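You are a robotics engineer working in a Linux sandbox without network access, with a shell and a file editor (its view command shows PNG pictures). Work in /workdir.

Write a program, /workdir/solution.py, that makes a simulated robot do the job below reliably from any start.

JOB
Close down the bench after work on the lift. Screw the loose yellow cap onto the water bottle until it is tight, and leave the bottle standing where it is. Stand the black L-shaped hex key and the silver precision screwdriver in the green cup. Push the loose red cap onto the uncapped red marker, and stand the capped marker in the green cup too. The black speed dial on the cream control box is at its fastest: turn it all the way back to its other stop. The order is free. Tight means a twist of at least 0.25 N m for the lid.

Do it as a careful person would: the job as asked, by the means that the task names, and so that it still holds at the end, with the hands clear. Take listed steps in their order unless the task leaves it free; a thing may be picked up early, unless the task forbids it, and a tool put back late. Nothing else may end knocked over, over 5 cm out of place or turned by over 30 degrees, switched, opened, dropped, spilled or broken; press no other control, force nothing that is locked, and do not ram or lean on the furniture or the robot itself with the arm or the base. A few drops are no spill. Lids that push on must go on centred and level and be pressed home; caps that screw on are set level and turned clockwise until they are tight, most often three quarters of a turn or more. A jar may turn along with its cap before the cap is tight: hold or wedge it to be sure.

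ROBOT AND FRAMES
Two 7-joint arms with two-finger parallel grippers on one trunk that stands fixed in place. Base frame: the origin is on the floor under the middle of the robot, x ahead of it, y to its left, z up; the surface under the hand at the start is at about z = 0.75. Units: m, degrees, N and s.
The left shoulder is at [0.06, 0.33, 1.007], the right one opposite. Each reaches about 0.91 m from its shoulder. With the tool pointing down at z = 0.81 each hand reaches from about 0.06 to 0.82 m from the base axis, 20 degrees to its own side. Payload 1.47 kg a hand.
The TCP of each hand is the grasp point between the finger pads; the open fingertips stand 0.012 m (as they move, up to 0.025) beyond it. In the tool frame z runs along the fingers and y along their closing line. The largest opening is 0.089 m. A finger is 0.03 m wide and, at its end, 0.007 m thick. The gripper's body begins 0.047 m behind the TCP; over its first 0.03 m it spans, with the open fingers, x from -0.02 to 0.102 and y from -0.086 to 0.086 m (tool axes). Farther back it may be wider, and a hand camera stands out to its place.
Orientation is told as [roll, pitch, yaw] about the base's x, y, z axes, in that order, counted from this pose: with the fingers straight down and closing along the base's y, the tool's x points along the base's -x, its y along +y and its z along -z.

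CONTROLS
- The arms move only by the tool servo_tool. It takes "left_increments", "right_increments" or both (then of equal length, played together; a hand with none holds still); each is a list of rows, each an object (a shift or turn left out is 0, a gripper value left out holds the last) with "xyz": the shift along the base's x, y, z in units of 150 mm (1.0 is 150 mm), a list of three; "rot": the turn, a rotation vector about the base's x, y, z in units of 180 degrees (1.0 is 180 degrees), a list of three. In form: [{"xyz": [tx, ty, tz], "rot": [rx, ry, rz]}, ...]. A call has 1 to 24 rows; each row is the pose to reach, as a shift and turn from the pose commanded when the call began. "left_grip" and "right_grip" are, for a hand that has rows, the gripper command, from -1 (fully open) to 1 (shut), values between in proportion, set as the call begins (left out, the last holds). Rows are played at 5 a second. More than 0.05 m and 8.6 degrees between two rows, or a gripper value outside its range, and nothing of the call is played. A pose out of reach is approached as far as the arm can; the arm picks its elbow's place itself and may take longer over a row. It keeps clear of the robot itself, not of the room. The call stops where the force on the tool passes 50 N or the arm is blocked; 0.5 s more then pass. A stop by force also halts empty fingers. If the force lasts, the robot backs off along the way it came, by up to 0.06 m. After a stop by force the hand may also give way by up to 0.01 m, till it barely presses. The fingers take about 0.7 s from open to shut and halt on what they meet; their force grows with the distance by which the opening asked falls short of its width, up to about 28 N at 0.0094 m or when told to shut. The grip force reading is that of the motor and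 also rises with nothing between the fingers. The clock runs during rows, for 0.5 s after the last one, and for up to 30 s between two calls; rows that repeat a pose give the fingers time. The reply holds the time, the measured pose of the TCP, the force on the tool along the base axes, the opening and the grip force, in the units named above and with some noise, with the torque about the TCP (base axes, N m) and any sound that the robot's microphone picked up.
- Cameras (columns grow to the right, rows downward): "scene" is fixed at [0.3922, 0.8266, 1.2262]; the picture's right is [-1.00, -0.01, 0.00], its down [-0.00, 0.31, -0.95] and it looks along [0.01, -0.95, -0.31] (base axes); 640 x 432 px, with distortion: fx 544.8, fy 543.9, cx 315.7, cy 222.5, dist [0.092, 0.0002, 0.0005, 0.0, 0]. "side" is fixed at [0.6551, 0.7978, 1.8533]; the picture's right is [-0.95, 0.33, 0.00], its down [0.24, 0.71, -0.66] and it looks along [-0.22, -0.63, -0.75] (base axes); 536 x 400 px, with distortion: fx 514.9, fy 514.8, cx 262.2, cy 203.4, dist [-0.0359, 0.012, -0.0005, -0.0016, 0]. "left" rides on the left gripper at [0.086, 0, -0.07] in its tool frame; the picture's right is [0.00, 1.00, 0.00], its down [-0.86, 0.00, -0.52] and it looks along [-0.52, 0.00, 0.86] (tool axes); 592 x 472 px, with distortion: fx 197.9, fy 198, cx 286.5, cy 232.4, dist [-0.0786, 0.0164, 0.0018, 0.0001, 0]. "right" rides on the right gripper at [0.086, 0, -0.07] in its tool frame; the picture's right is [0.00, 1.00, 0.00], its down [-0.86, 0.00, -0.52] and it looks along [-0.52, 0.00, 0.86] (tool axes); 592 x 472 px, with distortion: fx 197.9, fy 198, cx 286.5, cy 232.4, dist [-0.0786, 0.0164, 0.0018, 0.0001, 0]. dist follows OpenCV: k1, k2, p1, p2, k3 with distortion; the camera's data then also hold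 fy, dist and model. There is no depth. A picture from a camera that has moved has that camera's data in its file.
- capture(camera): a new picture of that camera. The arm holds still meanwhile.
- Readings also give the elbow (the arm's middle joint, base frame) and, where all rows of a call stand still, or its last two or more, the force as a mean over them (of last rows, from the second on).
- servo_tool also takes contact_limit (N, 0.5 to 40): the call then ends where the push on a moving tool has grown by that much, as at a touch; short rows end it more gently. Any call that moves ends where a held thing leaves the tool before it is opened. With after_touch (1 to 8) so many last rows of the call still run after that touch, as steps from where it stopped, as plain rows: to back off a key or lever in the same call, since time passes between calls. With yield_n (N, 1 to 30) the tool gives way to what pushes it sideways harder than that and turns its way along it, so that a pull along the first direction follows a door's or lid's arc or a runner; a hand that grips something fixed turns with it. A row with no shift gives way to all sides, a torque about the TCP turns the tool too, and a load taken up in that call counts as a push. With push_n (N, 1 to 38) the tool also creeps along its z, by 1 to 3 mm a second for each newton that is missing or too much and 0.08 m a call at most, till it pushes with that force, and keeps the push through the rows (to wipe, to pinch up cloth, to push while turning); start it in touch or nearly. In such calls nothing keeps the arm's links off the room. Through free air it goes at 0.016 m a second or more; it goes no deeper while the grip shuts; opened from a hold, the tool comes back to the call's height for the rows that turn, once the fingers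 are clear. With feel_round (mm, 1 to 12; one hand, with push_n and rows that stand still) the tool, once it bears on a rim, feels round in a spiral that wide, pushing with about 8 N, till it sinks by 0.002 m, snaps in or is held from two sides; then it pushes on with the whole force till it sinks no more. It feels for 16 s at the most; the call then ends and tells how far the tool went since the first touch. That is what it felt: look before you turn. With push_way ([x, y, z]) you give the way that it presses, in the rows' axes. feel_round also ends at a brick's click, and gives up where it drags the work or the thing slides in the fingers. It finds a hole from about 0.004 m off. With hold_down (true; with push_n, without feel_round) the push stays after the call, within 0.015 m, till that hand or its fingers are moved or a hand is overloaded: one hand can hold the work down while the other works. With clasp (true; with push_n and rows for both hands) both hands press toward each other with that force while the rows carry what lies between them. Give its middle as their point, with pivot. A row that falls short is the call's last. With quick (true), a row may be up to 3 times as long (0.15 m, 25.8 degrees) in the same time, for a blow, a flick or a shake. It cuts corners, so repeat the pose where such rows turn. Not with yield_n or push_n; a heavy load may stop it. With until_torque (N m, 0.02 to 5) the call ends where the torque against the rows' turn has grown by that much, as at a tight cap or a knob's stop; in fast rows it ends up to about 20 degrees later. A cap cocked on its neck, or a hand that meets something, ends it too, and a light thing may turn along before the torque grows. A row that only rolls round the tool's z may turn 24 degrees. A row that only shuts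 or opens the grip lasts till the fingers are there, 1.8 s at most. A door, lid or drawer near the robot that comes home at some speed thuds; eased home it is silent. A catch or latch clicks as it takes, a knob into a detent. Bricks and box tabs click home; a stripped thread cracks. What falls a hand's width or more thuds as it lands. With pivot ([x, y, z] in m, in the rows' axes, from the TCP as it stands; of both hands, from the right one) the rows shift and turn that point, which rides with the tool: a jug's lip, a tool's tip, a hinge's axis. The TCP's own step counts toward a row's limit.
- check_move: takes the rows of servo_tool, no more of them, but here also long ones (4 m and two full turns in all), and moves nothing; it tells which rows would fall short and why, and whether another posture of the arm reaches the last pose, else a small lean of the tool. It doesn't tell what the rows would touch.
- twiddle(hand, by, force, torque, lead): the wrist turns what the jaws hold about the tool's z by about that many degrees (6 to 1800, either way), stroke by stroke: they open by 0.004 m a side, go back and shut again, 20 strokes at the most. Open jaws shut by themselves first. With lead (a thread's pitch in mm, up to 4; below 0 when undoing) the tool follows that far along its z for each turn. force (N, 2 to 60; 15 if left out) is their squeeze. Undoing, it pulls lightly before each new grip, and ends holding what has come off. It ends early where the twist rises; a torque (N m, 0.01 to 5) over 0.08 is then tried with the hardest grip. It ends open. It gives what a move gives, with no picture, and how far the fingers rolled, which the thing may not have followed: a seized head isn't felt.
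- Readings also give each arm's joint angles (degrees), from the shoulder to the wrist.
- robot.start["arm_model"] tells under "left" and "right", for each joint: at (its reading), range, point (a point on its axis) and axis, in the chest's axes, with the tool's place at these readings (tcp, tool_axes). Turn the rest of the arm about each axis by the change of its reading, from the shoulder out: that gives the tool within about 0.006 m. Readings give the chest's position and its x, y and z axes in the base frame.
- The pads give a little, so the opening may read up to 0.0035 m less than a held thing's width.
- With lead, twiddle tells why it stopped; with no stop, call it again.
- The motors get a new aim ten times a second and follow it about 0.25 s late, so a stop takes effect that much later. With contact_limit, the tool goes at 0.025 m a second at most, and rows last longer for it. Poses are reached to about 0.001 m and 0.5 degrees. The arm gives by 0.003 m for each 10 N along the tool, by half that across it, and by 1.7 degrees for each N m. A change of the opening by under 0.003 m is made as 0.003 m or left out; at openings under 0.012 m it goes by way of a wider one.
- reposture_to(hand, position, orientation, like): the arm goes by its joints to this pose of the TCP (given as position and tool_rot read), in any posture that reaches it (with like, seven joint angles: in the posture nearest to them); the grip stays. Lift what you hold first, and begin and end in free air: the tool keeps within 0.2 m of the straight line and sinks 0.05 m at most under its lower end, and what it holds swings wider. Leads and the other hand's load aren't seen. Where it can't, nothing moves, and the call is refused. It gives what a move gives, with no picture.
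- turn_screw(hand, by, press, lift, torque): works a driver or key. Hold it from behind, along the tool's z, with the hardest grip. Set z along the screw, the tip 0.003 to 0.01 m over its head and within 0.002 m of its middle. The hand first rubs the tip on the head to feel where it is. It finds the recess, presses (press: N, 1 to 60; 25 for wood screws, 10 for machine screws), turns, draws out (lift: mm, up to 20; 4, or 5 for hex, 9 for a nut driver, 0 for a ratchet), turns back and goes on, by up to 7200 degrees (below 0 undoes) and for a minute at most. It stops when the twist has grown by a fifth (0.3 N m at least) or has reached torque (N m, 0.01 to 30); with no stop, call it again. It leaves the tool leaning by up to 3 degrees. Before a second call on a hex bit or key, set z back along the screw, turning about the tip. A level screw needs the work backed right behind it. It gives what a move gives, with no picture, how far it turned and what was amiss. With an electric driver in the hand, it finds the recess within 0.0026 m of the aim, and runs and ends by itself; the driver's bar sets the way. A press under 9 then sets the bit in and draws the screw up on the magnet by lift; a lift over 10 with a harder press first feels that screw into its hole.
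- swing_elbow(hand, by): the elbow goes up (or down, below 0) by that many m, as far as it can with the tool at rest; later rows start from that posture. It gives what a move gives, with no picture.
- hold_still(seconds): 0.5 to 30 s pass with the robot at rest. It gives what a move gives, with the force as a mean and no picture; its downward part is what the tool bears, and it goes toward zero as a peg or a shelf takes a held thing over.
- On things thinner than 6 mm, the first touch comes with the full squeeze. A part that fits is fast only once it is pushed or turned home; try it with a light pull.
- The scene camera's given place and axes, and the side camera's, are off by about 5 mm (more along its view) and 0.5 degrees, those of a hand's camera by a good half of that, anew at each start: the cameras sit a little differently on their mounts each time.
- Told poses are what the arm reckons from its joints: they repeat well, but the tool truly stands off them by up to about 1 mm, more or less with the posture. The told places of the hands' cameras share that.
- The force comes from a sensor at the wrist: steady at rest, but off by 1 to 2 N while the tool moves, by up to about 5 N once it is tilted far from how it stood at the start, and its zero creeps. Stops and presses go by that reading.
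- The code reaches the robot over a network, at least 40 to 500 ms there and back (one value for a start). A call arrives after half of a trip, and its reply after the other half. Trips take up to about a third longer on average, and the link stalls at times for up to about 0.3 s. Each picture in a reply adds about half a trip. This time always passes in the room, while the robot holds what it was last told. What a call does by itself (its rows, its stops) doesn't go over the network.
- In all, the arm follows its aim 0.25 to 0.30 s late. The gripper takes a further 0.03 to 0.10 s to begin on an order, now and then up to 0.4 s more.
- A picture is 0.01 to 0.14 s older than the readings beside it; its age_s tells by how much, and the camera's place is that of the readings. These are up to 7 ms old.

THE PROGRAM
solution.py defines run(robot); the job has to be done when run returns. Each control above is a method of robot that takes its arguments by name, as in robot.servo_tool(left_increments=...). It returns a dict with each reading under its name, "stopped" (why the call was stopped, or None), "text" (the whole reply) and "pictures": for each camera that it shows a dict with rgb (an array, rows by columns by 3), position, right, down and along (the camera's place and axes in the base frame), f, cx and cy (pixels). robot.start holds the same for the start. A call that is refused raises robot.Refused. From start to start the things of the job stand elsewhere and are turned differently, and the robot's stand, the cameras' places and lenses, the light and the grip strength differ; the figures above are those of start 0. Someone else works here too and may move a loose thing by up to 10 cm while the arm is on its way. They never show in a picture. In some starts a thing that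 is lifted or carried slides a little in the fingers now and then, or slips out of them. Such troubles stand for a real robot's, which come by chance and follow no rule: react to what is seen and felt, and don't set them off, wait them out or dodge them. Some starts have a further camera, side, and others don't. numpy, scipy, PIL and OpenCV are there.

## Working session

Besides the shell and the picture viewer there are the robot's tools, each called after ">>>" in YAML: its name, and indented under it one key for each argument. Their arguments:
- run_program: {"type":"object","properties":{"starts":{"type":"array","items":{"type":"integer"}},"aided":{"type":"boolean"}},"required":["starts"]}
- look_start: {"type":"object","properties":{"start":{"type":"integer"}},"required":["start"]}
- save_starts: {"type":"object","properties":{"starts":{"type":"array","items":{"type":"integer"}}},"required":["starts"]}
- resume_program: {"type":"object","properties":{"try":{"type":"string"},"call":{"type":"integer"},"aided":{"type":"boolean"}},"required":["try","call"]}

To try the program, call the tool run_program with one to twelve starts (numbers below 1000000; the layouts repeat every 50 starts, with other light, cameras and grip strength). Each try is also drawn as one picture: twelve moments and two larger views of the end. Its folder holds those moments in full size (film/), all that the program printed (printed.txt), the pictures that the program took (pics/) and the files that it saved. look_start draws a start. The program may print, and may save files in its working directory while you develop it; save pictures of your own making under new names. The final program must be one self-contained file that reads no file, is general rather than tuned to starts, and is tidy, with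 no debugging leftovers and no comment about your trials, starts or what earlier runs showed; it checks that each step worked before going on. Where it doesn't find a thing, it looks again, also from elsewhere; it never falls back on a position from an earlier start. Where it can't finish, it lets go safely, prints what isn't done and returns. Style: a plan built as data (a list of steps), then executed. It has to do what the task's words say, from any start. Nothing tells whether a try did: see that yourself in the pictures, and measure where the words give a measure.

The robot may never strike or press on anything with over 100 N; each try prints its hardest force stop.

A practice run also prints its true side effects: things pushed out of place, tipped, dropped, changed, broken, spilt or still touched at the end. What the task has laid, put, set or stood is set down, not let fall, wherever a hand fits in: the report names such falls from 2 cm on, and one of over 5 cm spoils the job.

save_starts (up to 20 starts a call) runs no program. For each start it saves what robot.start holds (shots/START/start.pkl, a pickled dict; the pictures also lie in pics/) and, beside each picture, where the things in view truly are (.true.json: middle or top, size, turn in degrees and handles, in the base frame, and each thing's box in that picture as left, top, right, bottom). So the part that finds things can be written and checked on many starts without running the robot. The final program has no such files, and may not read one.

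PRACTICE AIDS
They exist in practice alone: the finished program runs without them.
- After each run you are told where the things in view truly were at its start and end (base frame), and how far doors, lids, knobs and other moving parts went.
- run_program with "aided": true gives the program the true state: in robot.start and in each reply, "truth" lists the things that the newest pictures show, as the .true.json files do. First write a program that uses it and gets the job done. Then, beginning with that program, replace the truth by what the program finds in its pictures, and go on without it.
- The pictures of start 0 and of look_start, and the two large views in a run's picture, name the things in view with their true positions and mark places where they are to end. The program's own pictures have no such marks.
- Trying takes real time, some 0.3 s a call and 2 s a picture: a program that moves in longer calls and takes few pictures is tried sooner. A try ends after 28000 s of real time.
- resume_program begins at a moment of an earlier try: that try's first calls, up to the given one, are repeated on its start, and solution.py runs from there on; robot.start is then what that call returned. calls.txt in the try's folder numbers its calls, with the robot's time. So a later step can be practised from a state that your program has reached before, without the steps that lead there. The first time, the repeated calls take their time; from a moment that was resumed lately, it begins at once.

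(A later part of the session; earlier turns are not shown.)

```bash
cd /workdir && sed -n 420,480p src/c_vision.py; cat src/d_motion.py
```

```text
    trusted = view.seen & (mouth | (1 - whole) & view.backed)
    thing = thing * (1 - cv2.dilate(cues["red"], np.ones((5, 5))))
    return np.array([(1.35 * thing - 0.35) * trusted, (2 * cues["red"] - 1) * view.seen])


def explained(shape, poses, view, evidence):
    """For each pose of a thing in the cup, the sum of the evidence under its drawing, and the sum of its size."""
    parts = sorted(shape.parts, key=lambda part: at(poses[0], part.outline.mean(0))[2])
    outlines = [view.project(apply(poses, part.outline[::3])) for part in parts]
    corners = np.concatenate(outlines, 1).reshape(-1, 2)
    (u, v), (right, bottom) = np.clip([corners.min(0), corners.max(0) + 2], 0, view.seen.shape[::-1]).astype(int)
    layers, sums = evidence[:, v:bottom, u:right], []
    for pieces in zip(*outlines):
        canvas = np.zeros(layers.shape[1:], np.uint8)
        for part, piece in zip(parts, pieces):
            paint(canvas, piece - (u, v), 1 + (part.cue == "red"))
        under = np.concatenate([layers[0][canvas == 1], layers[1][canvas == 2]])
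        sums.append((under.sum(), abs(under).sum()))
    return np.array(sums).T


def find_bench_top(views):
    """The convex outline of the bare wood that the views show."""
    grid = level_grid((0.1, 1.2, -1.0, 1.0), TABLE, 0.005)
    clutter, trusted = np.swapaxes([view.at_points("clutter", grid) for view in views], 0, 1)
    wood = (np.sum(np.where(clutter < 0.3, 1, -2) * (trusted > 0.9), 0) > 0).astype(np.uint8)
    labels, count = ndimage.label(cv2.morphologyEx(wood, cv2.MORPH_OPEN, np.ones((7, 7), np.uint8)))
    largest = labels == 1 + np.bincount(labels.ravel(), minlength=2)[1:].argmax()
    hull = cv2.convexHull(grid[largest][:, :2].astype(np.float32))
    return cv2.approxPolyDP(hull, 0.004, True)[:, 0].astype(float)


def find_clutter(views):
    """Points that fill whatever else stands on the bench: the places through which no view sees bare wood."""
    grid = level_grid(BENCH, TABLE, 0.006)
    tops = np.zeros(grid.shape[:2], np.float32)
    for height in np.arange(0.0, 0.22, 0.008):
        clutter, trusted = np.swapaxes([view.at_points("clutter", grid + height * Z) for view in views], 0, 1)
        solid = ((trusted > 0.9).sum(0) >= 3) & (np.where(trusted > 0.9, clutter, 1.0).min(0) > 0.45)
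        tops[cv2.morphologyEx(solid.astype(np.uint8), cv2.MORPH_OPEN, np.ones((2, 2), np.uint8)) > 0] = height
    tops = cv2.dilate(tops, np.ones((3, 3), np.uint8))
    return np.concatenate([grid[tops >= height] + height * Z for height in np.arange(0.0155, 0.22, 0.008)])


def dial_angle(box, view):
    """Where the dial's white pointer stands, in degrees from the middle of its swing."""
    along, across = np.meshgrid(np.linspace(0.004, 0.011, 8), (-0.0027, -0.0005, 0.0005, 0.0027))
    strip = np.stack([along, across, np.full_like(along, DIAL_TOP)], -1).reshape(-1, 3)
    angles = np.arange(-50.0, 50.5, 1.0)
    nudges = np.pad(list(itertools.product(np.arange(-0.0012, 0.0013, 0.0003), repeat=2)), ((0, 0), (0, 1)))
    points = apply(box @ pose(nudges)[:, None] @ turn(Z, angles), strip)
    light = sample(view.rgb.mean(2) * view.seen, view.project(points)).reshape(points.shape[:2] + along.shape)
    contrast = (light[:, :, 1:3].mean(2) - light[:, :, ::3].max(2)).mean(-1)
    contrast = (contrast * np.exp(-np.sum(nudges ** 2, 1) / 0.003 ** 2)[:, None]).max(0)
    return angles[contrast.argmax()] if contrast.max() > 12 else None


# ---------------------------------------------------------------- the robot's controls

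class Rig:
    """The robot's controls and readings, in terms of poses."""

    def __init__(self, robot):
        self.robot, self.state, self.heard = robot, dict(robot.start), ""
        self.arms = {hand: Arm(robot.start, hand) for hand in HANDS}

    def call(self, name, **arguments):
        try:
            reply = getattr(self.robot, name)(**arguments)
        except self.robot.Refused as refusal:
            raise Trouble(f"{name} was refused: {refusal}") from None
        self.state.update(reply)
        self.heard += str(reply.get("heard", ""))
        return reply

    def pose(self, hand):
        return reading_to_pose(self.state[hand + "_position"], self.state[hand + "_tool_rot"])

    def joints(self, hand):
        return np.radians(self.state[hand + "_joint angles"])

    def opening(self, hand):
        return self.state[hand + "_opening"]

    def force(self, hand):
        return np.array(self.state[hand + "_ft_force"])

    def moment(self, hand):
        return np.array(self.state[hand + "_moment"])

    def picture(self, hand):
        return self.call("capture", camera=hand)["pictures"][hand]

    def play(self, hand, path, opening=None, **options):
        """Plays the poses as rows, and tells why if it was stopped on the way."""
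        if opening is not None:
            options[hand + "_grip"] = float(np.clip(1 - 2 * opening / FULL_OPEN, -1, 1))
        base = self.pose(hand)
        for first in range(0, len(path), 24):
            poses = path[first:first + 24]
            options[hand + "_increments"] = [{"xyz": (shift / 0.15).tolist(), "rot": (spin / np.pi).tolist()}
                                             for shift, spin in zip(*difference(base, poses))]
            stopped = self.call("servo_tool", **options)["stopped"]
            if stopped:
                return stopped
            base = poses[-1]
        return ""

    def reposture(self, hand, T, posture):
        position, orientation = pose_to_reading(T)
        return self.call("reposture_to", hand=hand, position=position, orientation=orientation,
                         like=np.degrees(posture).tolist())["stopped"]

    def spheres(self, hand):
        """Spheres that fill the arm and its hand."""
        return np.concatenate([moved_spheres(self.pose(hand), gripper_spheres(self.opening(hand))),
                               self.arms[hand].link_spheres(self.joints(hand)[None])[0]])


# ---------------------------------------------------------------- keeping clear

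ALOFT = 1.15            # from this height of the TCP on, an arm may swing freely over all that is on the bench


def skin(spheres, count=120):
    """Points all over the spheres; one without a radius is a point."""
    height = np.linspace(-1, 1, count)[:, None]
    ball = heading(137.508 * np.arange(count)) * np.sqrt(1 - height ** 2) + height * Z
    thick = spheres[spheres[:, 3] > 0]
    skins = thick[:, None, :3] + thick[:, None, 3:] * ball
    return np.concatenate([spheres[spheres[:, 3] == 0, :3], skins.reshape(-1, 3)])


def least_gap(first, second):
    """The least gap between two sets of spheres, for each pair of stacked sets."""
    distance = np.linalg.norm(first[..., :, None, :3] - second[..., None, :, :3], axis=-1)
    return (distance - first[..., :, None, 3] - second[..., None, :, 3]).min((-1, -2))


class Space:
    """What one arm has to keep clear of, with its fingers at some opening and maybe a load between them."""

    def __init__(self, arm, obstacles, opening, load=None):
        self.arm, self.tree = arm, cKDTree(obstacles, balanced_tree=False)
        self.hand = gripper_spheres(opening)
        self.body = self.hand[self.hand[:, 3] > 0.01]
        self.all = self.hand if load is None else np.concatenate([self.hand, load])

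    def gaps(self, spheres):
        distance = self.tree.query(spheres[..., :3], distance_upper_bound=0.12)[0]
        return np.minimum(distance - spheres[..., 3], 0.04).min(-1)

    def hand_gaps(self, poses):
        """The gap round the hand and its load; fingers and load may reach down to the bench."""
        body = moved_spheres(poses, self.body)
        over_bench = body[..., 2] - body[..., 3] - TABLE
        from_base = np.linalg.norm(body[..., :2] - self.arm.shoulder[:2], axis=-1) - body[..., 3] - 0.09
        return np.minimum(self.gaps(moved_spheres(poses, self.all)), np.minimum(over_bench, from_base).min(-1))

    def link_gaps(self, postures):
        links = self.arm.link_spheres(postures)
        return np.minimum(self.gaps(links), (links[..., 2] - links[..., 3]).min(-1) - TABLE)

    def lowest(self, poses):
        spheres = moved_spheres(poses, self.all)
        return (spheres[..., 2] - spheres[..., 3]).min(-1)

    def merits(self, poses, need=0.004):
        """How roomy and comfortable each pose is for the arm; minus infinity where it can't be used."""
        merits, gaps = np.full(len(poses), -np.inf), self.hand_gaps(poses)
        free = np.flatnonzero(gaps > need)
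        if len(free):
            postures, comfort = self.arm.solve(poses[free])
            usable = (comfort > 0) & (self.link_gaps(postures) > 0.015)
            merits[free[usable]] = (120 * np.minimum(gaps[free], 0.014) + 3 * np.minimum(comfort, 0.35))[usable]
        return merits

    def is_free(self, path, need):
        fine = [between(A, B, 0.012, 4.0) for A, B in zip(path, path[1:])]
        return self.hand_gaps(np.concatenate([path, *fine])).min() >= need

    def passage(self, posture, *paths):
        """The arm's postures along the paths, or None if it would not get through or its links would touch."""
        postures = self.arm.follow(posture, np.concatenate(paths))
        need = min(0.01, self.link_gaps(posture[None])[0] - 0.003)
        return postures if postures is not None and self.link_gaps(postures).min() > need else None

    def joint_path(self, start, end):
        """Rows that take the arm evenly by its joints from one posture to another."""
        poses = self.arm.forward(np.linspace(start, end, 300))[0]
        shift, spin = difference(poses[:-1], poses[1:])
        length = np.cumsum(np.maximum(np.linalg.norm(shift, axis=1) / 0.04, np.linalg.norm(spin, axis=1) / 0.125))
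        marks = np.linspace(0, length[-1], 2 + int(length[-1]))[1:]
        return poses[1 + np.minimum(np.searchsorted(length, marks), len(length) - 1)]

    def route(self, start, posture, goal, onward, most_drift):
        """Rows up, across and down to the goal, from where the arm can go onward; None if there are none.

        The servo lets the elbow drift round on the way; it may end that far (radians) from its top.
        """
        def raised(T, level, pull):
            rise = max(0.0, level - self.lowest(T))
            return shifted(T, rise * Z + min(pull, rise) * unit((self.arm.shoulder - T[:3, 3]) * (1, 1, 0)))

        ends = self.hand_gaps(np.array([start, goal]))
        needs, floor = np.minimum(ends - 0.002, 0.004), min(self.lowest(start), self.lowest(goal)) - 0.01
        across = 0.02 if len(self.all) == len(self.hand) else 0.03
        for level, pull in [(0.0, 0.0), *itertools.product((0.82, 0.9, 1.0, 1.06, 1.14), (0.0, 0.1))]:
            up, over = raised(start, level, pull), raised(goal, level, pull)
            rise, fall = between(start, up), between(over, goal)
            if not (self.is_free(np.array([start, up]), needs[0]) and self.is_free(np.array([over, goal]), needs[1])):
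                continue
            risen, (wanted, comfort) = self.arm.follow(posture, rise), self.arm.solve(over[None])
            if risen is None or comfort[0] < -0.1:
                continue
            short = np.linalg.norm(difference(up, over)[0]) < 0.04
            need = min(across, self.hand_gaps(np.array([up, over])).min() - 0.002) if short else across
            for middle in (between(up, over), self.joint_path(risen[-1], wanted[0])):
                if self.lowest(middle).min() < floor or not self.is_free(np.array([up, *middle]), max(need, 0.002)):
                    continue
                path = np.array([*rise, up, *middle, over, *fall, goal])
                postures = self.passage(posture, path, onward)
                arrived = None if postures is None else postures[len(path) - 1]
                if arrived is not None and self.arm.comfort(arrived) > -0.03 and abs(arrived[2]) < most_drift:
                    return path
        return None

    def way_aloft(self, T, posture):
        """Rows from T to where the arm may swing freely, and its posture there; None if there are none."""
        need, inward = min(self.hand_gaps(T) - 0.002, 0.004), (self.arm.shoulder - T[:3, 3]) * (1, 1, 0)
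        height = ALOFT + max(0.0, np.linalg.norm(self.all[len(self.hand):, :3], axis=1).max(initial=0.0) - 0.11)
        upright = Rotation.align_vectors([-Z], [T[:3, 2]])[0].as_rotvec()
        for first, pull, part in itertools.product((0.08, 0.2, 0.02), (0.0, 0.5, 1.0), (0.0, 0.5, 1.0)):
            low = shifted(T, first * Z)
            place = low[:3, 3] + pull * (inward - 0.4 * unit(inward)) + max(0.0, height - low[2, 3]) * Z
            high = pose(place, Rotation.from_rotvec(part * upright).as_matrix() @ T[:3, :3])
            path = np.array([T, *between(T, low), *between(low, high)])
            if self.is_free(path, need) and self.is_free(between(low, high)[-2:], 0.035):
                postures = self.passage(posture, path)
                if postures is not None:
                    return path, postures[-1]
        return None

    def detour(self, start, posture, goal, onward):
        """Rows aloft, a posture to swing into there, and rows from it down to the goal; None if there are none."""
        wanted, comfort = self.arm.solve(goal[None])
        if comfort[0] > -0.03 and self.passage(wanted[0], goal[None], onward) is not None:
            down = self.way_aloft(goal, wanted[0])
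            up = down and self.way_aloft(start, posture)
            if up:
                return up[0], down[1], down[0][::-1]
        return None


def best_first(merits, count):
    order = np.argsort(-merits)[:count]
    return order[np.isfinite(merits[order])]


def straddle(point, camera_side, lean, roll, opening, gap):
    """Tool poses with the fingers astride a level bar through the point, their lowest corner at the height gap.

    The bar runs toward camera_side; the fingers lean along it and roll round it.
    """
    camera_side, lean, roll = np.broadcast_arrays(camera_side, lean, roll)
    upright = turn(Z, camera_side) @ turn(X, roll)
    T = upright @ tool((0, 0, 0), 0.0, lean)
    anchor = np.stack([-0.015 * np.clip(lean / 15, -1, 1), 0 * lean, 0 * lean + fingertip(opening)], -1)
    T = shifted(T, point - (T[..., :3, :3] @ anchor[..., None])[..., 0])
    lowest = apply(T, finger_corners(opening))[..., 2].min(-1)
    return shifted(T, upright[..., :3, 2] * ((gap - lowest) / upright[..., 2, 2])[..., None])
```

```bash
cd /workdir && cat src/e_bench.py src/f_handling.py
```

```text
# ---------------------------------------------------------------- what is where, and getting about

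PARKED = {hand: tool((0.3, 0.52 * SIDE[hand], 1.08), 70.0 * SIDE[hand]) for hand in HANDS}
LOOKOUTS = [((0.42, 0.3, 1.05), 80.0), ((0.55, 0.16, 1.05), 10.0), ((0.36, 0.12, 1.05), 120.0),
            ((0.56, 0.4, 1.05), 30.0), ((0.33, 0.42, 1.05), -40.0), ((0.42, 0.1, 1.05), -30.0)]
HOVER = 0.07
TALL = ("bottle", "closed bottle", "cup")
WIDTHS = {"lid": 2 * LID_RADIUS, "cap": 2 * PEN_RADIUS, "marker": 2 * PEN_RADIUS, "capped marker": 2 * PEN_RADIUS,
          "key": 2 * KEY_RADIUS, "screwdriver": 0.015}


def near(T, name, reach=0.14):
    x, y, _ = at(T, SHAPES[name].middle)
    return x - reach, x + reach, y - reach, y + reach


def apart(name, A, B):
    """How far the thing's outline lies apart between two of its poses."""
    return np.linalg.norm(apply(A, SHAPES[name].outline) - apply(B, SHAPES[name].outline), axis=1).max()


class Bench:
    """Keeps track of the things, looks at them and moves the hands among them."""

    def __init__(self, robot):
        self.rig, self.random = Rig(robot), np.random.default_rng(0)
        self.loose = ["cup", "box", "bottle", "marker", "lid", "cap", "screwdriver", "key"]
        self.things, self.in_cup, self.held, self.fallen = {}, {}, {}, set()
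        self.top, self.clutter, self.wood = None, np.zeros((0, 3)), dict.fromkeys(HANDS, WOOD)
        self.first_pictures = {hand: [robot.start["pictures"][hand]] for hand in HANDS}
        self.mounts = {hand: np.linalg.inv(self.rig.pose(hand)) @ told_camera(self.first_pictures[hand][0])
                       for hand in HANDS}
        self.first_stances = [self.stance(hand, self.first_pictures[hand][0]) for hand in HANDS]

    def carrier(self, name):
        return next((hand for hand, (load, _) in self.held.items() if load == name), None)

    def carried(self, hand):
        return self.rig.pose(hand) @ self.held[hand][1]

    def poses(self):
        """Where each thing is whose place is known."""
        in_cup = {name: self.things["cup"] @ T for name, T in self.in_cup.items() if "cup" in self.things}
        return {**self.things, **in_cup, **{name: self.carried(hand) for hand, (name, _) in self.held.items()}}

    def missing(self):
        return [name for name in self.loose if name not in self.poses() and name not in self.in_cup]

    def join(self, first, second, whole):
        """Notes that two things have become one."""
        self.loose = [name for name in self.loose if name not in (first, second)] + [whole]
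        self.things.pop(second, None)
        if first in self.things:
            self.things[whole] = self.things.pop(first)

    # ---- looking

    def stance(self, hand, picture):
        """A picture with the pose of its hand, and the pieces of that hand and of the other arm."""
        own, other = ([apply(self.rig.pose(h), piece) for piece in gripper_outlines(self.rig.opening(h))]
                      for h in (hand, OTHER[hand]))
        spheres = self.rig.spheres(OTHER[hand])
        other += [skin(sphere[None] * (1, 1, 1, 1.15), 40) for sphere in spheres[spheres[:, 3] > 0.02]]
        return hand, picture, self.rig.pose(hand), own, other

    def view(self, hand, picture, T, own, other):
        view = View(picture, T @ self.mounts[hand], self.wood[hand], other).hiding(before=own)
        view.cues()
        self.wood[hand] = view.wood
        if self.top is not None:
            view.back_with(self.top)
        return view

    def look(self, hand):
        return self.view(*self.stance(hand, self.rig.picture(hand)))

    def without_others(self, views, name=None, *beside):
        """The views without the robot and the known things, as far as they can hide or resemble the one named."""
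        poses, cues, cleared = self.poses(), SHAPES[name].cues if name else (), []
        parts = [(part.cue, apply(T, part.outline)) for other, T in poses.items()
                 if other != name and other not in beside for part in SHAPES[other].parts]
        for view in views:
            far = view.depth(apply(poses[name], SHAPES[name].outline)).mean() if name in poses else np.inf
            alike, before, behind = [], [], []
            for cue, piece in parts + [("", piece) for piece in view.other_arm]:
                (alike if cue in cues else behind if view.depth(piece).min() > far else before).append(piece)
            cleared.append(view.hiding(alike, before, behind))
        return cleared

    def refit(self, name, views, *beside):
        """Finds a thing again at or near its last place; forgets it if it is not there."""
        views, last = self.without_others(views, name, *beside), self.things.pop(name)
        T = search(name, views, self.top, near(last, name), last)
        if T is not None:
            self.things[name] = T
        return T

    def notice_changes(self, views, *but):
        """Follows any thing that the views show to have left its place."""
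        for name, last in list(self.things.items()):
            shape = SHAPES[name]
            clear = [] if name in but else self.without_others(views, name)
            if (any(patch.shares.min() > 0.5 for patch in patches_of(shape, last, clear, 0.9))
                    and match_of(shape, last, clear, 1.6) < 0.6 * shape.least_match):
                T = search(name, clear, self.top, near(last, name), last)
                self.things[name] = last if T is None else T

    def lookout_stances(self, lookout):
        (x, y, z), camera_side = lookout
        stances = []
        for hand in HANDS:
            goal = tool((x, y * SIDE[hand], z), camera_side * SIDE[hand])
            if hand not in self.held and self.go(hand, goal[None], FULL_OPEN) is not None:
                stances.append(self.stance(hand, self.rig.picture(hand)))
        return stances

    def first_views(self):
        """Looks over the bench, and learns from that how the cameras sit and where the bench ends."""
        stances = self.first_stances + self.lookout_stances(LOOKOUTS[0]) + self.lookout_stances(LOOKOUTS[1])
        for hand in HANDS:
            pictures = [picture for h, picture, *_ in stances if h == hand]
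            self.mounts[hand] = find_mount(pictures, self.mounts[hand], self.rig.opening(hand))
        views = [self.view(*stance) for stance in stances]
        self.top = find_bench_top(self.without_others(views))
        for view in views:
            view.back_with(self.top)
        return views

    def survey(self):
        """Looks from one place after another until every loose thing is found."""
        first = self.top is None
        views, lookouts = (self.first_views(), LOOKOUTS[2:]) if first else ([], LOOKOUTS)
        for lookout in [None] * first + lookouts:
            if lookout:
                views += [self.view(*stance) for stance in self.lookout_stances(lookout)]
                self.notice_changes(views[-2:])
            for name in self.missing() if views else []:
                T = search(name, self.without_others(views, name), self.top)
                if T is not None:
                    self.things[name] = T
            if not self.missing():
                break
        if first:
            self.clutter = find_clutter(self.without_others(views))

    def locate(self, name):
        if name not in self.things:
            self.survey()
        if name not in self.things:
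            raise Trouble(f"the {name} is not to be seen")
        return self.things[name]

    def watch(self, hand, point, leans, distances, merit_of=None):
        """A view of the point from this hand, or None; merit_of tells how good each direction of sight is."""
        sides, lean, distance = self.random.uniform(*np.transpose([(-180, 180), leans, distances]), (400, 3)).T
        poses = tool(point, sides, lean) @ pose(-distance[:, None] * Z)
        eyes = at(poses, self.mounts[hand][:3, 3])
        sights = unit(point - eyes)
        merits = self.space(hand).merits(poses, 0.03) - 8 * distance + (merit_of(sights) if merit_of else 0.0)
        tall = [self.rig.spheres(OTHER[hand])] + [moved_spheres(T, SHAPES[name].spheres[::20])
                                                  for name, T in self.things.items() if name in TALL]
        rays = np.pad(np.linspace(eyes, point, 8, axis=1)[:, :5], ((0, 0), (0, 0), (0, 1)))
        merits -= 4 * (least_gap(rays, np.concatenate(tall)) < 0.02)
        behind = point + sights * (TABLE - point[2]) / np.minimum(sights[:, 2:], -0.01)
        merits -= 3 * ~lies_within(self.top, behind, min(0.08, point[2] - TABLE))
        return None if self.go(hand, poses[best_first(merits, 6)], 0.06) is None else self.look(hand)

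    def refit_load(self, hand, views, *beside):
        """Finds how the load really sits: it can have slid between the pads, or turned on them."""
        name, grip = self.held[hand]
        shape, T, views = SHAPES[name], self.rig.pose(hand), self.without_others(views, name, *beside)
        pinch = pose((0, 0, fingertip(WIDTHS[name]) - 0.008))
        x, y, z = T[:3, :3].T

        def fit(slid):
            fitted = refine(shape, T @ slid, views, (0.002 * x, 0.0008 * y, 0.002 * z),
                            (0.008 * x, 0.05 * y, 0.008 * z), (np.linalg.inv(slid) @ pinch)[:3, 3])
            return match_of(shape, fitted, views), np.linalg.inv(T) @ fitted

        match, slid = fit(grip)
        if match < 0.8:
            slides = [pinch @ pose((dx, 0, dz)) @ turn(Y, angle) @ np.linalg.inv(pinch) @ grip
                      for dx, dz in ((0, 0), (-0.008, 0), (0.008, 0), (0, 0.008), (0, -0.008))
                      for angle in (0, -8, 8, -17, 17, -28, 28, -40, 40)]
            other = fit(max(slides, key=lambda slide: match_of(shape, T @ slide, views, 2.0)))
            match, slid = other if other[0] > match + 0.1 else (match, slid)
        if match > 0.7 * shape.least_match:
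            self.held[hand] = name, slid
        return match

    # ---- moving

    def space(self, hand, leave_out=(), opening=None, loaded=True):
        """What this hand has to keep clear of, but for the things or the other hand that are left out."""
        name, grip = self.held.get(hand, (None, None))
        base = [(*self.rig.arms[OTHER[hand]].shoulder[:2], z, 0.085) for z in np.arange(0.8, 1.05, 0.05)]
        spheres = [moved_spheres(T, SHAPES[thing].spheres) for thing, T in self.poses().items()
                   if thing not in leave_out and thing != name]
        spheres += [base] + ([] if OTHER[hand] in leave_out else [self.rig.spheres(OTHER[hand])])
        load = None
        if name and loaded:
            load = moved_spheres(grip, SHAPES[name].spheres[::1 + len(SHAPES[name].spheres) // 60])
        return Space(self.rig.arms[hand], np.concatenate([skin(np.concatenate(spheres)), self.clutter]),
                     self.rig.opening(hand) if opening is None else opening, load)

    def check_loads(self):
        for hand, (name, _) in list(self.held.items()):
            if self.rig.opening(hand) < 0.45 * WIDTHS[name]:
                del self.held[hand]
                self.fallen.add(name)
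                self.rig.call("hold_still", seconds=3.0)
                raise Trouble(f"the {name} slipped from the fingers")

    def play(self, hand, path, opening=None, **options):
        """Moves a hand, and makes sure afterwards that neither hand has lost its load."""
        stopped = self.rig.play(hand, path, opening, **options)
        self.check_loads()
        return stopped

    def line(self, hand, goal, opening=None, step=0.04, **options):
        path = between(self.rig.pose(hand), goal, step)
        return self.play(hand, np.concatenate([path, path[-1:]]), opening, **options)

    def shift(self, hand, by, **options):
        return self.line(hand, shifted(self.rig.pose(hand), by), **options)

    def fingers(self, hand, opening):
        self.play(hand, self.rig.pose(hand)[None], opening)

    def release(self, hand, by=0.012):
        self.held.pop(hand, None)
        self.fingers(hand, self.rig.opening(hand) + by)

    def press(self, hand, way, force, rows=1, **options):
        self.play(hand, np.array([self.rig.pose(hand)] * rows), push_n=force, push_way=list(way), **options)

    def travel(self, hand, space, goal, onward, opening, most_drift):
        """Goes to the goal by rows, or with no most_drift by way of a swing aloft; False if there is no way."""
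        start, posture = self.rig.pose(hand), self.rig.joints(hand)
        if most_drift:
            path = space.route(start, posture, goal, onward, most_drift)
            if path is None:
                return False
            stopped = self.play(hand, path, opening)
        else:
            legs = space.detour(start, posture, goal, onward)
            if legs is None:
                return False
            stopped = self.play(hand, legs[0], opening) or self.rig.reposture(hand, legs[2][0], legs[1])
            self.check_loads()
            stopped = stopped or self.play(hand, np.concatenate([legs[2][1:], goal[None]]))
        shift, spin = difference(self.rig.pose(hand), goal)
        if stopped or np.linalg.norm(shift) > 0.008 or np.linalg.norm(spin) > 0.07:
            raise Trouble(f"the {hand} hand did not get through: {stopped or 'it fell short'}")
        return True

    def go(self, hand, goals, opening=None, onward=lambda k: np.zeros((0, 4, 4))):
        """Takes the hand to the first of the goals to which there is a way; gives its number, or None."""
        space = self.space(hand, opening=opening)
        manners = [(np.pi,), (None,)] if hand in self.held else [(1.0, None), (np.pi,)]
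        for drifts, k in itertools.product(manners, range(len(goals))):
            if any(self.travel(hand, space, goals[k], onward(k), opening, drift) for drift in drifts):
                return k
        return None

    def park(self, hand):
        if np.linalg.norm(difference(self.rig.pose(hand), PARKED[hand])[0]) > 0.1:
            self.go(hand, shifted(PARKED[hand], np.array([0 * Z, 0.08 * Z, 0.08 * X])))

    def make_way(self, hand, point):
        """Leaves room for the other hand to work at the point. A load stays low, and well over the bench."""
        if hand not in self.held:
            return self.park(hand)
        space, now = self.space(hand), self.rig.pose(hand)
        x, y, spin = self.random.uniform((0.42, -0.1, -180), (0.64, 0.5, 180), (500, 3)).T
        poses = pose(np.stack([x, y * SIDE[hand], 0 * x], -1)) @ turn(Z, spin) @ pose(rotation=now[:3, :3])
        poses = np.concatenate([now[None], shifted(poses, (TABLE + HOVER - space.lowest(poses))[:, None] * Z)])
        lane = np.pad(np.linspace(self.rig.arms[OTHER[hand]].shoulder, point, 8), ((0, 0), (0, 1)))
        room = least_gap(moved_spheres(poses, space.all) * (1, 1, 0, 1), lane * (1, 1, 0, 1))
        shift, spin = difference(now, poses)
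        merits = (space.merits(poses, 0.03) + 40 * np.minimum(room, 0.2) - 3 * np.linalg.norm(shift, axis=1)
                  - 0.4 * np.linalg.norm(spin, axis=1) - 3 * ~lies_within(self.top, poses[:, :3, 3], 0.13))
        if room[0] < 0.18 and merits.argmax() > 0:
            self.go(hand, poses[best_first(merits, 4)])


# ---------------------------------------------------------------- picking up and setting down

@dataclass
class Hold:
    """How a lying thing may be taken: the least, best and most of each measure."""
    along: tuple            # the place on its axis
    lean: tuple             # the fingers' lean toward its free end, degrees
    free_end: float         # 1 or -1: the way along its axis to the end that sticks out of the hand
    roll: float = 12.0


HOLDS = {
    "key": [Hold((0.077, 0.084, 0.087), (36.0, 47.0, 56.0), -1.0, roll=0.0),
            Hold((0.011, 0.012, 0.015), (36.0, 45.0, 52.0), 1.0, roll=0.0)],
    "screwdriver": [Hold((0.095, 0.109, 0.115), (15.0, 38.0, 50.0), -1.0)],
    "marker": [Hold((0.012, 0.036, 0.052), (-15.0, 10.0, 45.0), 1.0)],
    "capped marker": [Hold((0.008, 0.015, 0.024), (20.0, 42.0, 55.0), 1.0),
                      Hold((0.111, 0.12, 0.127), (20.0, 42.0, 55.0), -1.0)],
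    "cap": [Hold((0.03, 0.037, 0.042), (15.0, 35.0, 55.0), -1.0)],
    "lid": [Hold((0.013, 0.014, 0.015), (50.0, 55.0, 58.0), -1.0, roll=0.0)],
}
UPRIGHT_HOLDS = {"lid": (0.0055, 50.0), "cap": (0.023, 25.0)}       # the fingertips' height, the most lean
PLAY = 0.016                                                        # by which the fingers open wider than a thing
HOLLOW = 0.2                                                        # the least hollowness of an open end


def centred(grip):
    """The grip after the pads have brought the thing's axis into the plane between them."""
    axis, point = grip[:3, 2], at(grip, (0, 0, max(0.0, -grip[:3, 3] @ grip[:3, 2])))
    hinge = unit(np.cross(axis, axis * (1, 0, 1)) + 1e-12)
    return shifted(turned(grip, point, hinge, np.degrees(abs(np.arcsin(axis[1])))), -point[1] * Y)


def awkwardness(T):
    """How far a tool pose is from pointing down with its fingers side by side."""
    return T[2, 2] + 2 * abs(T[2, 1])


class Handler(Bench):
    """Takes things from the bench and sets them down on it."""

    def grasps(self, name, T, anyhow=False, count=500):
        """Tool poses that take the resting thing, and how well each agrees with its hold."""
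        random = self.random
        if not SHAPES[name].has_heading(T):
            height, most = UPRIGHT_HOLDS[name]
            lean = random.uniform(-25, most, count) * (random.random(count) < 0.6)
            if T[2, 2] < 0:
                lean, height = random.uniform(50, 58, count), height - 0.003
            poses = straddle(T[:3, 3], random.uniform(-180, 180, count), lean, 0.0, WIDTHS[name], TABLE + height)
            return poses, -0.05 * abs(lean)
        holds, length = HOLDS[name], np.ptp(SHAPES[name].outline[:, 2])
        if anyhow and length > 0.04:
            along = (0.012, 0.5 * length, min(length - 0.008, 0.11))
            holds = [Hold(along, (0.0, 0.0, 52.0), end, holds[0].roll) for end in (1.0, -1.0)]
        poses, merits = [], []
        for rank, hold in enumerate(holds):
            along, lean = random.triangular(*hold.along, count), random.uniform(hold.lean[0], hold.lean[2], count)
            roll = hold.roll * random.uniform(-1, 1, count) * (random.random(count) < 0.5)
            poses.append(straddle(T[:3, 3] + along[:, None] * T[:3, 2], bearing(hold.free_end * T[:3, 2]), lean, roll,
                                  WIDTHS[name] + PLAY, TABLE + (0.0018 if name == "key" else 0.003)))
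            merits.append(-25 * abs(along - hold.along[1]) - 0.02 * abs(lean - hold.lean[1]) - 0.06 * abs(roll)
                          - 0.5 * rank)
        return np.concatenate(poses), np.concatenate(merits)

    def choose_grasps(self, name, hands, suits, anyhow):
        """Hands and grasps, the best first; suits tells how well a hand and grip serve what comes next."""
        T, choices = self.locate(name), []
        poses, merits = self.grasps(name, T, anyhow)
        for hand in hands:
            space = self.space(hand, [name, OTHER[hand]], WIDTHS[name] + PLAY)
            total = merits + space.merits(poses)
            best = best_first(total, 40)
            for k in best[np.isfinite(space.merits(shifted(poses[best], HOVER * Z)))][::3]:
                later = suits(hand, np.linalg.inv(poses[k]) @ T) if suits else 0.0
                choices.append((total[k] + later, hand, poses[k]))
        return [choice[1:] for choice in sorted(choices, key=lambda choice: -choice[0]) if np.isfinite(choice[0])]

    def hover_over(self, name, choices):
        """Takes a hand over the thing for one of the grasps; gives the hand and its grip, or None."""
        for hand in dict.fromkeys(hand for hand, _ in choices):
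            self.make_way(OTHER[hand], self.things[name][:3, 3])
            grasps = np.array([grasp for h, grasp in choices if h == hand][:5])
            k = self.go(hand, shifted(grasps, HOVER * Z), WIDTHS[name] + PLAY, lambda k: grasps[k][None])
            if k is not None:
                return hand, np.linalg.inv(grasps[k]) @ self.things[name]
        return None

    def close_in(self, hand, name, grip):
        """Lowers the open fingers round the thing, looking on the way; False if it is no longer there."""
        for height in (0.024, 0.0):
            last, views = self.things[name], [self.look(hand)]
            self.notice_changes(views, name)
            T = self.refit(name, views)
            if T is None or apart(name, last, T) > 0.015:
                return False
            grasp = T @ np.linalg.inv(grip)
            if self.space(hand, [name]).hand_gaps(grasp) < 0.001:
                return False
            self.line(hand, shifted(grasp, (self.rig.pose(hand) - grasp)[2, 3] * Z))
            self.line(hand, shifted(grasp, height * Z), step=0.005 if height else 0.003, contact_limit=4.0)
            if self.rig.pose(hand)[2, 3] > grasp[2, 3] + height + 0.003:
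                return False
        return True

    def grip(self, hand, name):
        """Shuts the fingers on the thing between them; opens them again and gives False if they miss it."""
        if name == "key":
            self.fingers(hand, 0.013)
            self.press(hand, -Z, 5.0, rows=8)
        self.fingers(hand, 0.0)
        if abs(self.rig.opening(hand) - WIDTHS[name]) > min(0.004, 0.4 * WIDTHS[name]):
            self.fingers(hand, WIDTHS[name] + PLAY)
            return False
        self.held[hand] = name, centred(np.linalg.inv(self.rig.pose(hand)) @ self.things.pop(name))
        return True

    def find_mouth(self, name, hands):
        """Looks at the ends of a fallen lid or cap, so that its pose has the open end at the origin."""
        shape, hollows = SHAPES[name], {}
        length, lies = shape.outline[:, 2].max(), shape.has_heading(self.locate(name))
        for height, way in ((0.0, -1.0), (length, 1.0)):
            end, outward = at(self.locate(name), height * Z), way * self.things[name][:3, 2]
            wanted = -unit(outward + 0.6 * Z)
            for hand in sorted(hands, key=lambda hand: -SIDE[hand] * end[1]) if outward[2] > -0.9 else []:
                self.make_way(OTHER[hand], end)
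                view = self.watch(hand, end, (-20, 55), (0.06, 0.14), lambda sights: 12 * sights @ wanted)
                if view and self.refit(name, [view]) is not None:
                    if unit(view.camera[:3, 3] - end) @ outward > 0.4:
                        hollows[way] = hollowness(view, self.things[name], height, WIDTHS[name] / 2)
                    break
        if not hollows or lies != shape.has_heading(self.locate(name)):
            raise Trouble(f"could not look at the ends of the {name}")
        if hollows.get(1.0, HOLLOW) > hollows.get(-1.0, HOLLOW):
            self.things[name] = end_for_end(shape, self.things[name])

    def take(self, name, hands, suits=None, anyhow=False):
        """Picks a thing up, first setting it right way up or in a better place if need be; gives the hand."""
        free = [hand for hand in HANDS if hand not in self.held]
        for _ in range(7):
            if name in self.fallen and name in UPRIGHT_HOLDS and not anyhow:
                self.find_mouth(name, free)
                upward = self.things[name][2, 2]
                if upward < (0.5 if name == "lid" else -0.5):
                    self.set_down(self.take(name, free, anyhow=True), SHAPES[name].rests[int(upward < -0.5)])
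                    continue
            reached = self.hover_over(name, self.choose_grasps(name, hands, suits, anyhow))
            if reached is None and anyhow:
                break
            if reached is None:
                self.set_down(self.take(name, free, anyhow=True))
                continue
            hand, grip = reached
            taken = self.close_in(hand, name, grip) and self.grip(hand, name)
            self.shift(hand, HOVER * Z, step=0.02)
            if taken:
                return hand
        raise Trouble(f"found no way to pick up the {name}")

    def set_down(self, hand, rest=None):
        """Lays the load on a free place in front of the robot from where it is easy to take again."""
        name, grip = self.held[hand]
        shape, count = SHAPES[name], 600
        spins = turn(Z, np.arange(0, 360, 5.0) if shape.round else [0.0])
        rests = [T for rest in (shape.rests if rest is None else [rest]) for T in rest @ spins]
        rest = min(rests, key=lambda rest: awkwardness(rest @ np.linalg.inv(grip)))
        rest = shifted(rest, -at(rest, shape.middle) * (1, 1, 0))
        spots = self.random.uniform((0.42, -0.35, 0.0), (0.62, 0.35, 0.0), (count, 3))
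        moves = pose(spots) @ turn(Z, self.random.uniform(-180, 180, count))
        goals = moves @ rest @ np.linalg.inv(grip)
        space = self.space(hand, [OTHER[hand]], WIDTHS[name] + PLAY)
        room = space.tree.query(apply(moves @ rest, shape.outline[::6]) + 0.02 * Z)[0].min(-1)
        merits = space.merits(goals) + 40 * np.minimum(room, 0.11) - 4 * ~lies_within(self.top, spots, 0.14)
        again, liking = self.grasps(name, rest, count=40)
        best = best_first(merits, 120)
        merits[best] += np.max([self.space(h, [name, OTHER[h]], WIDTHS[name] + PLAY, loaded=False).merits(
            moves[best] @ again[liking.argmax()]) for h in HANDS] + [np.full(len(best), -3.0)], 0)
        best = best[best_first(merits[best], 6)]
        if len(best):
            self.make_way(OTHER[hand], goals[best[0], :3, 3])
        k = self.go(hand, shifted(goals[best], 0.04 * Z), onward=lambda k: goals[best[k]][None])
        if k is None:
            raise Trouble(f"found no place to set down the {name}")
        self.notice_changes([self.look(hand)])
        self.line(hand, shifted(goals[best[k]], -0.004 * Z), step=0.003, contact_limit=3.0)
        self.things[name] = moves[best[k]] @ rest
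        self.release(hand, PLAY)
        self.shift(hand, HOVER * Z, step=0.02)
        self.refit(name, [self.look(hand)])
```

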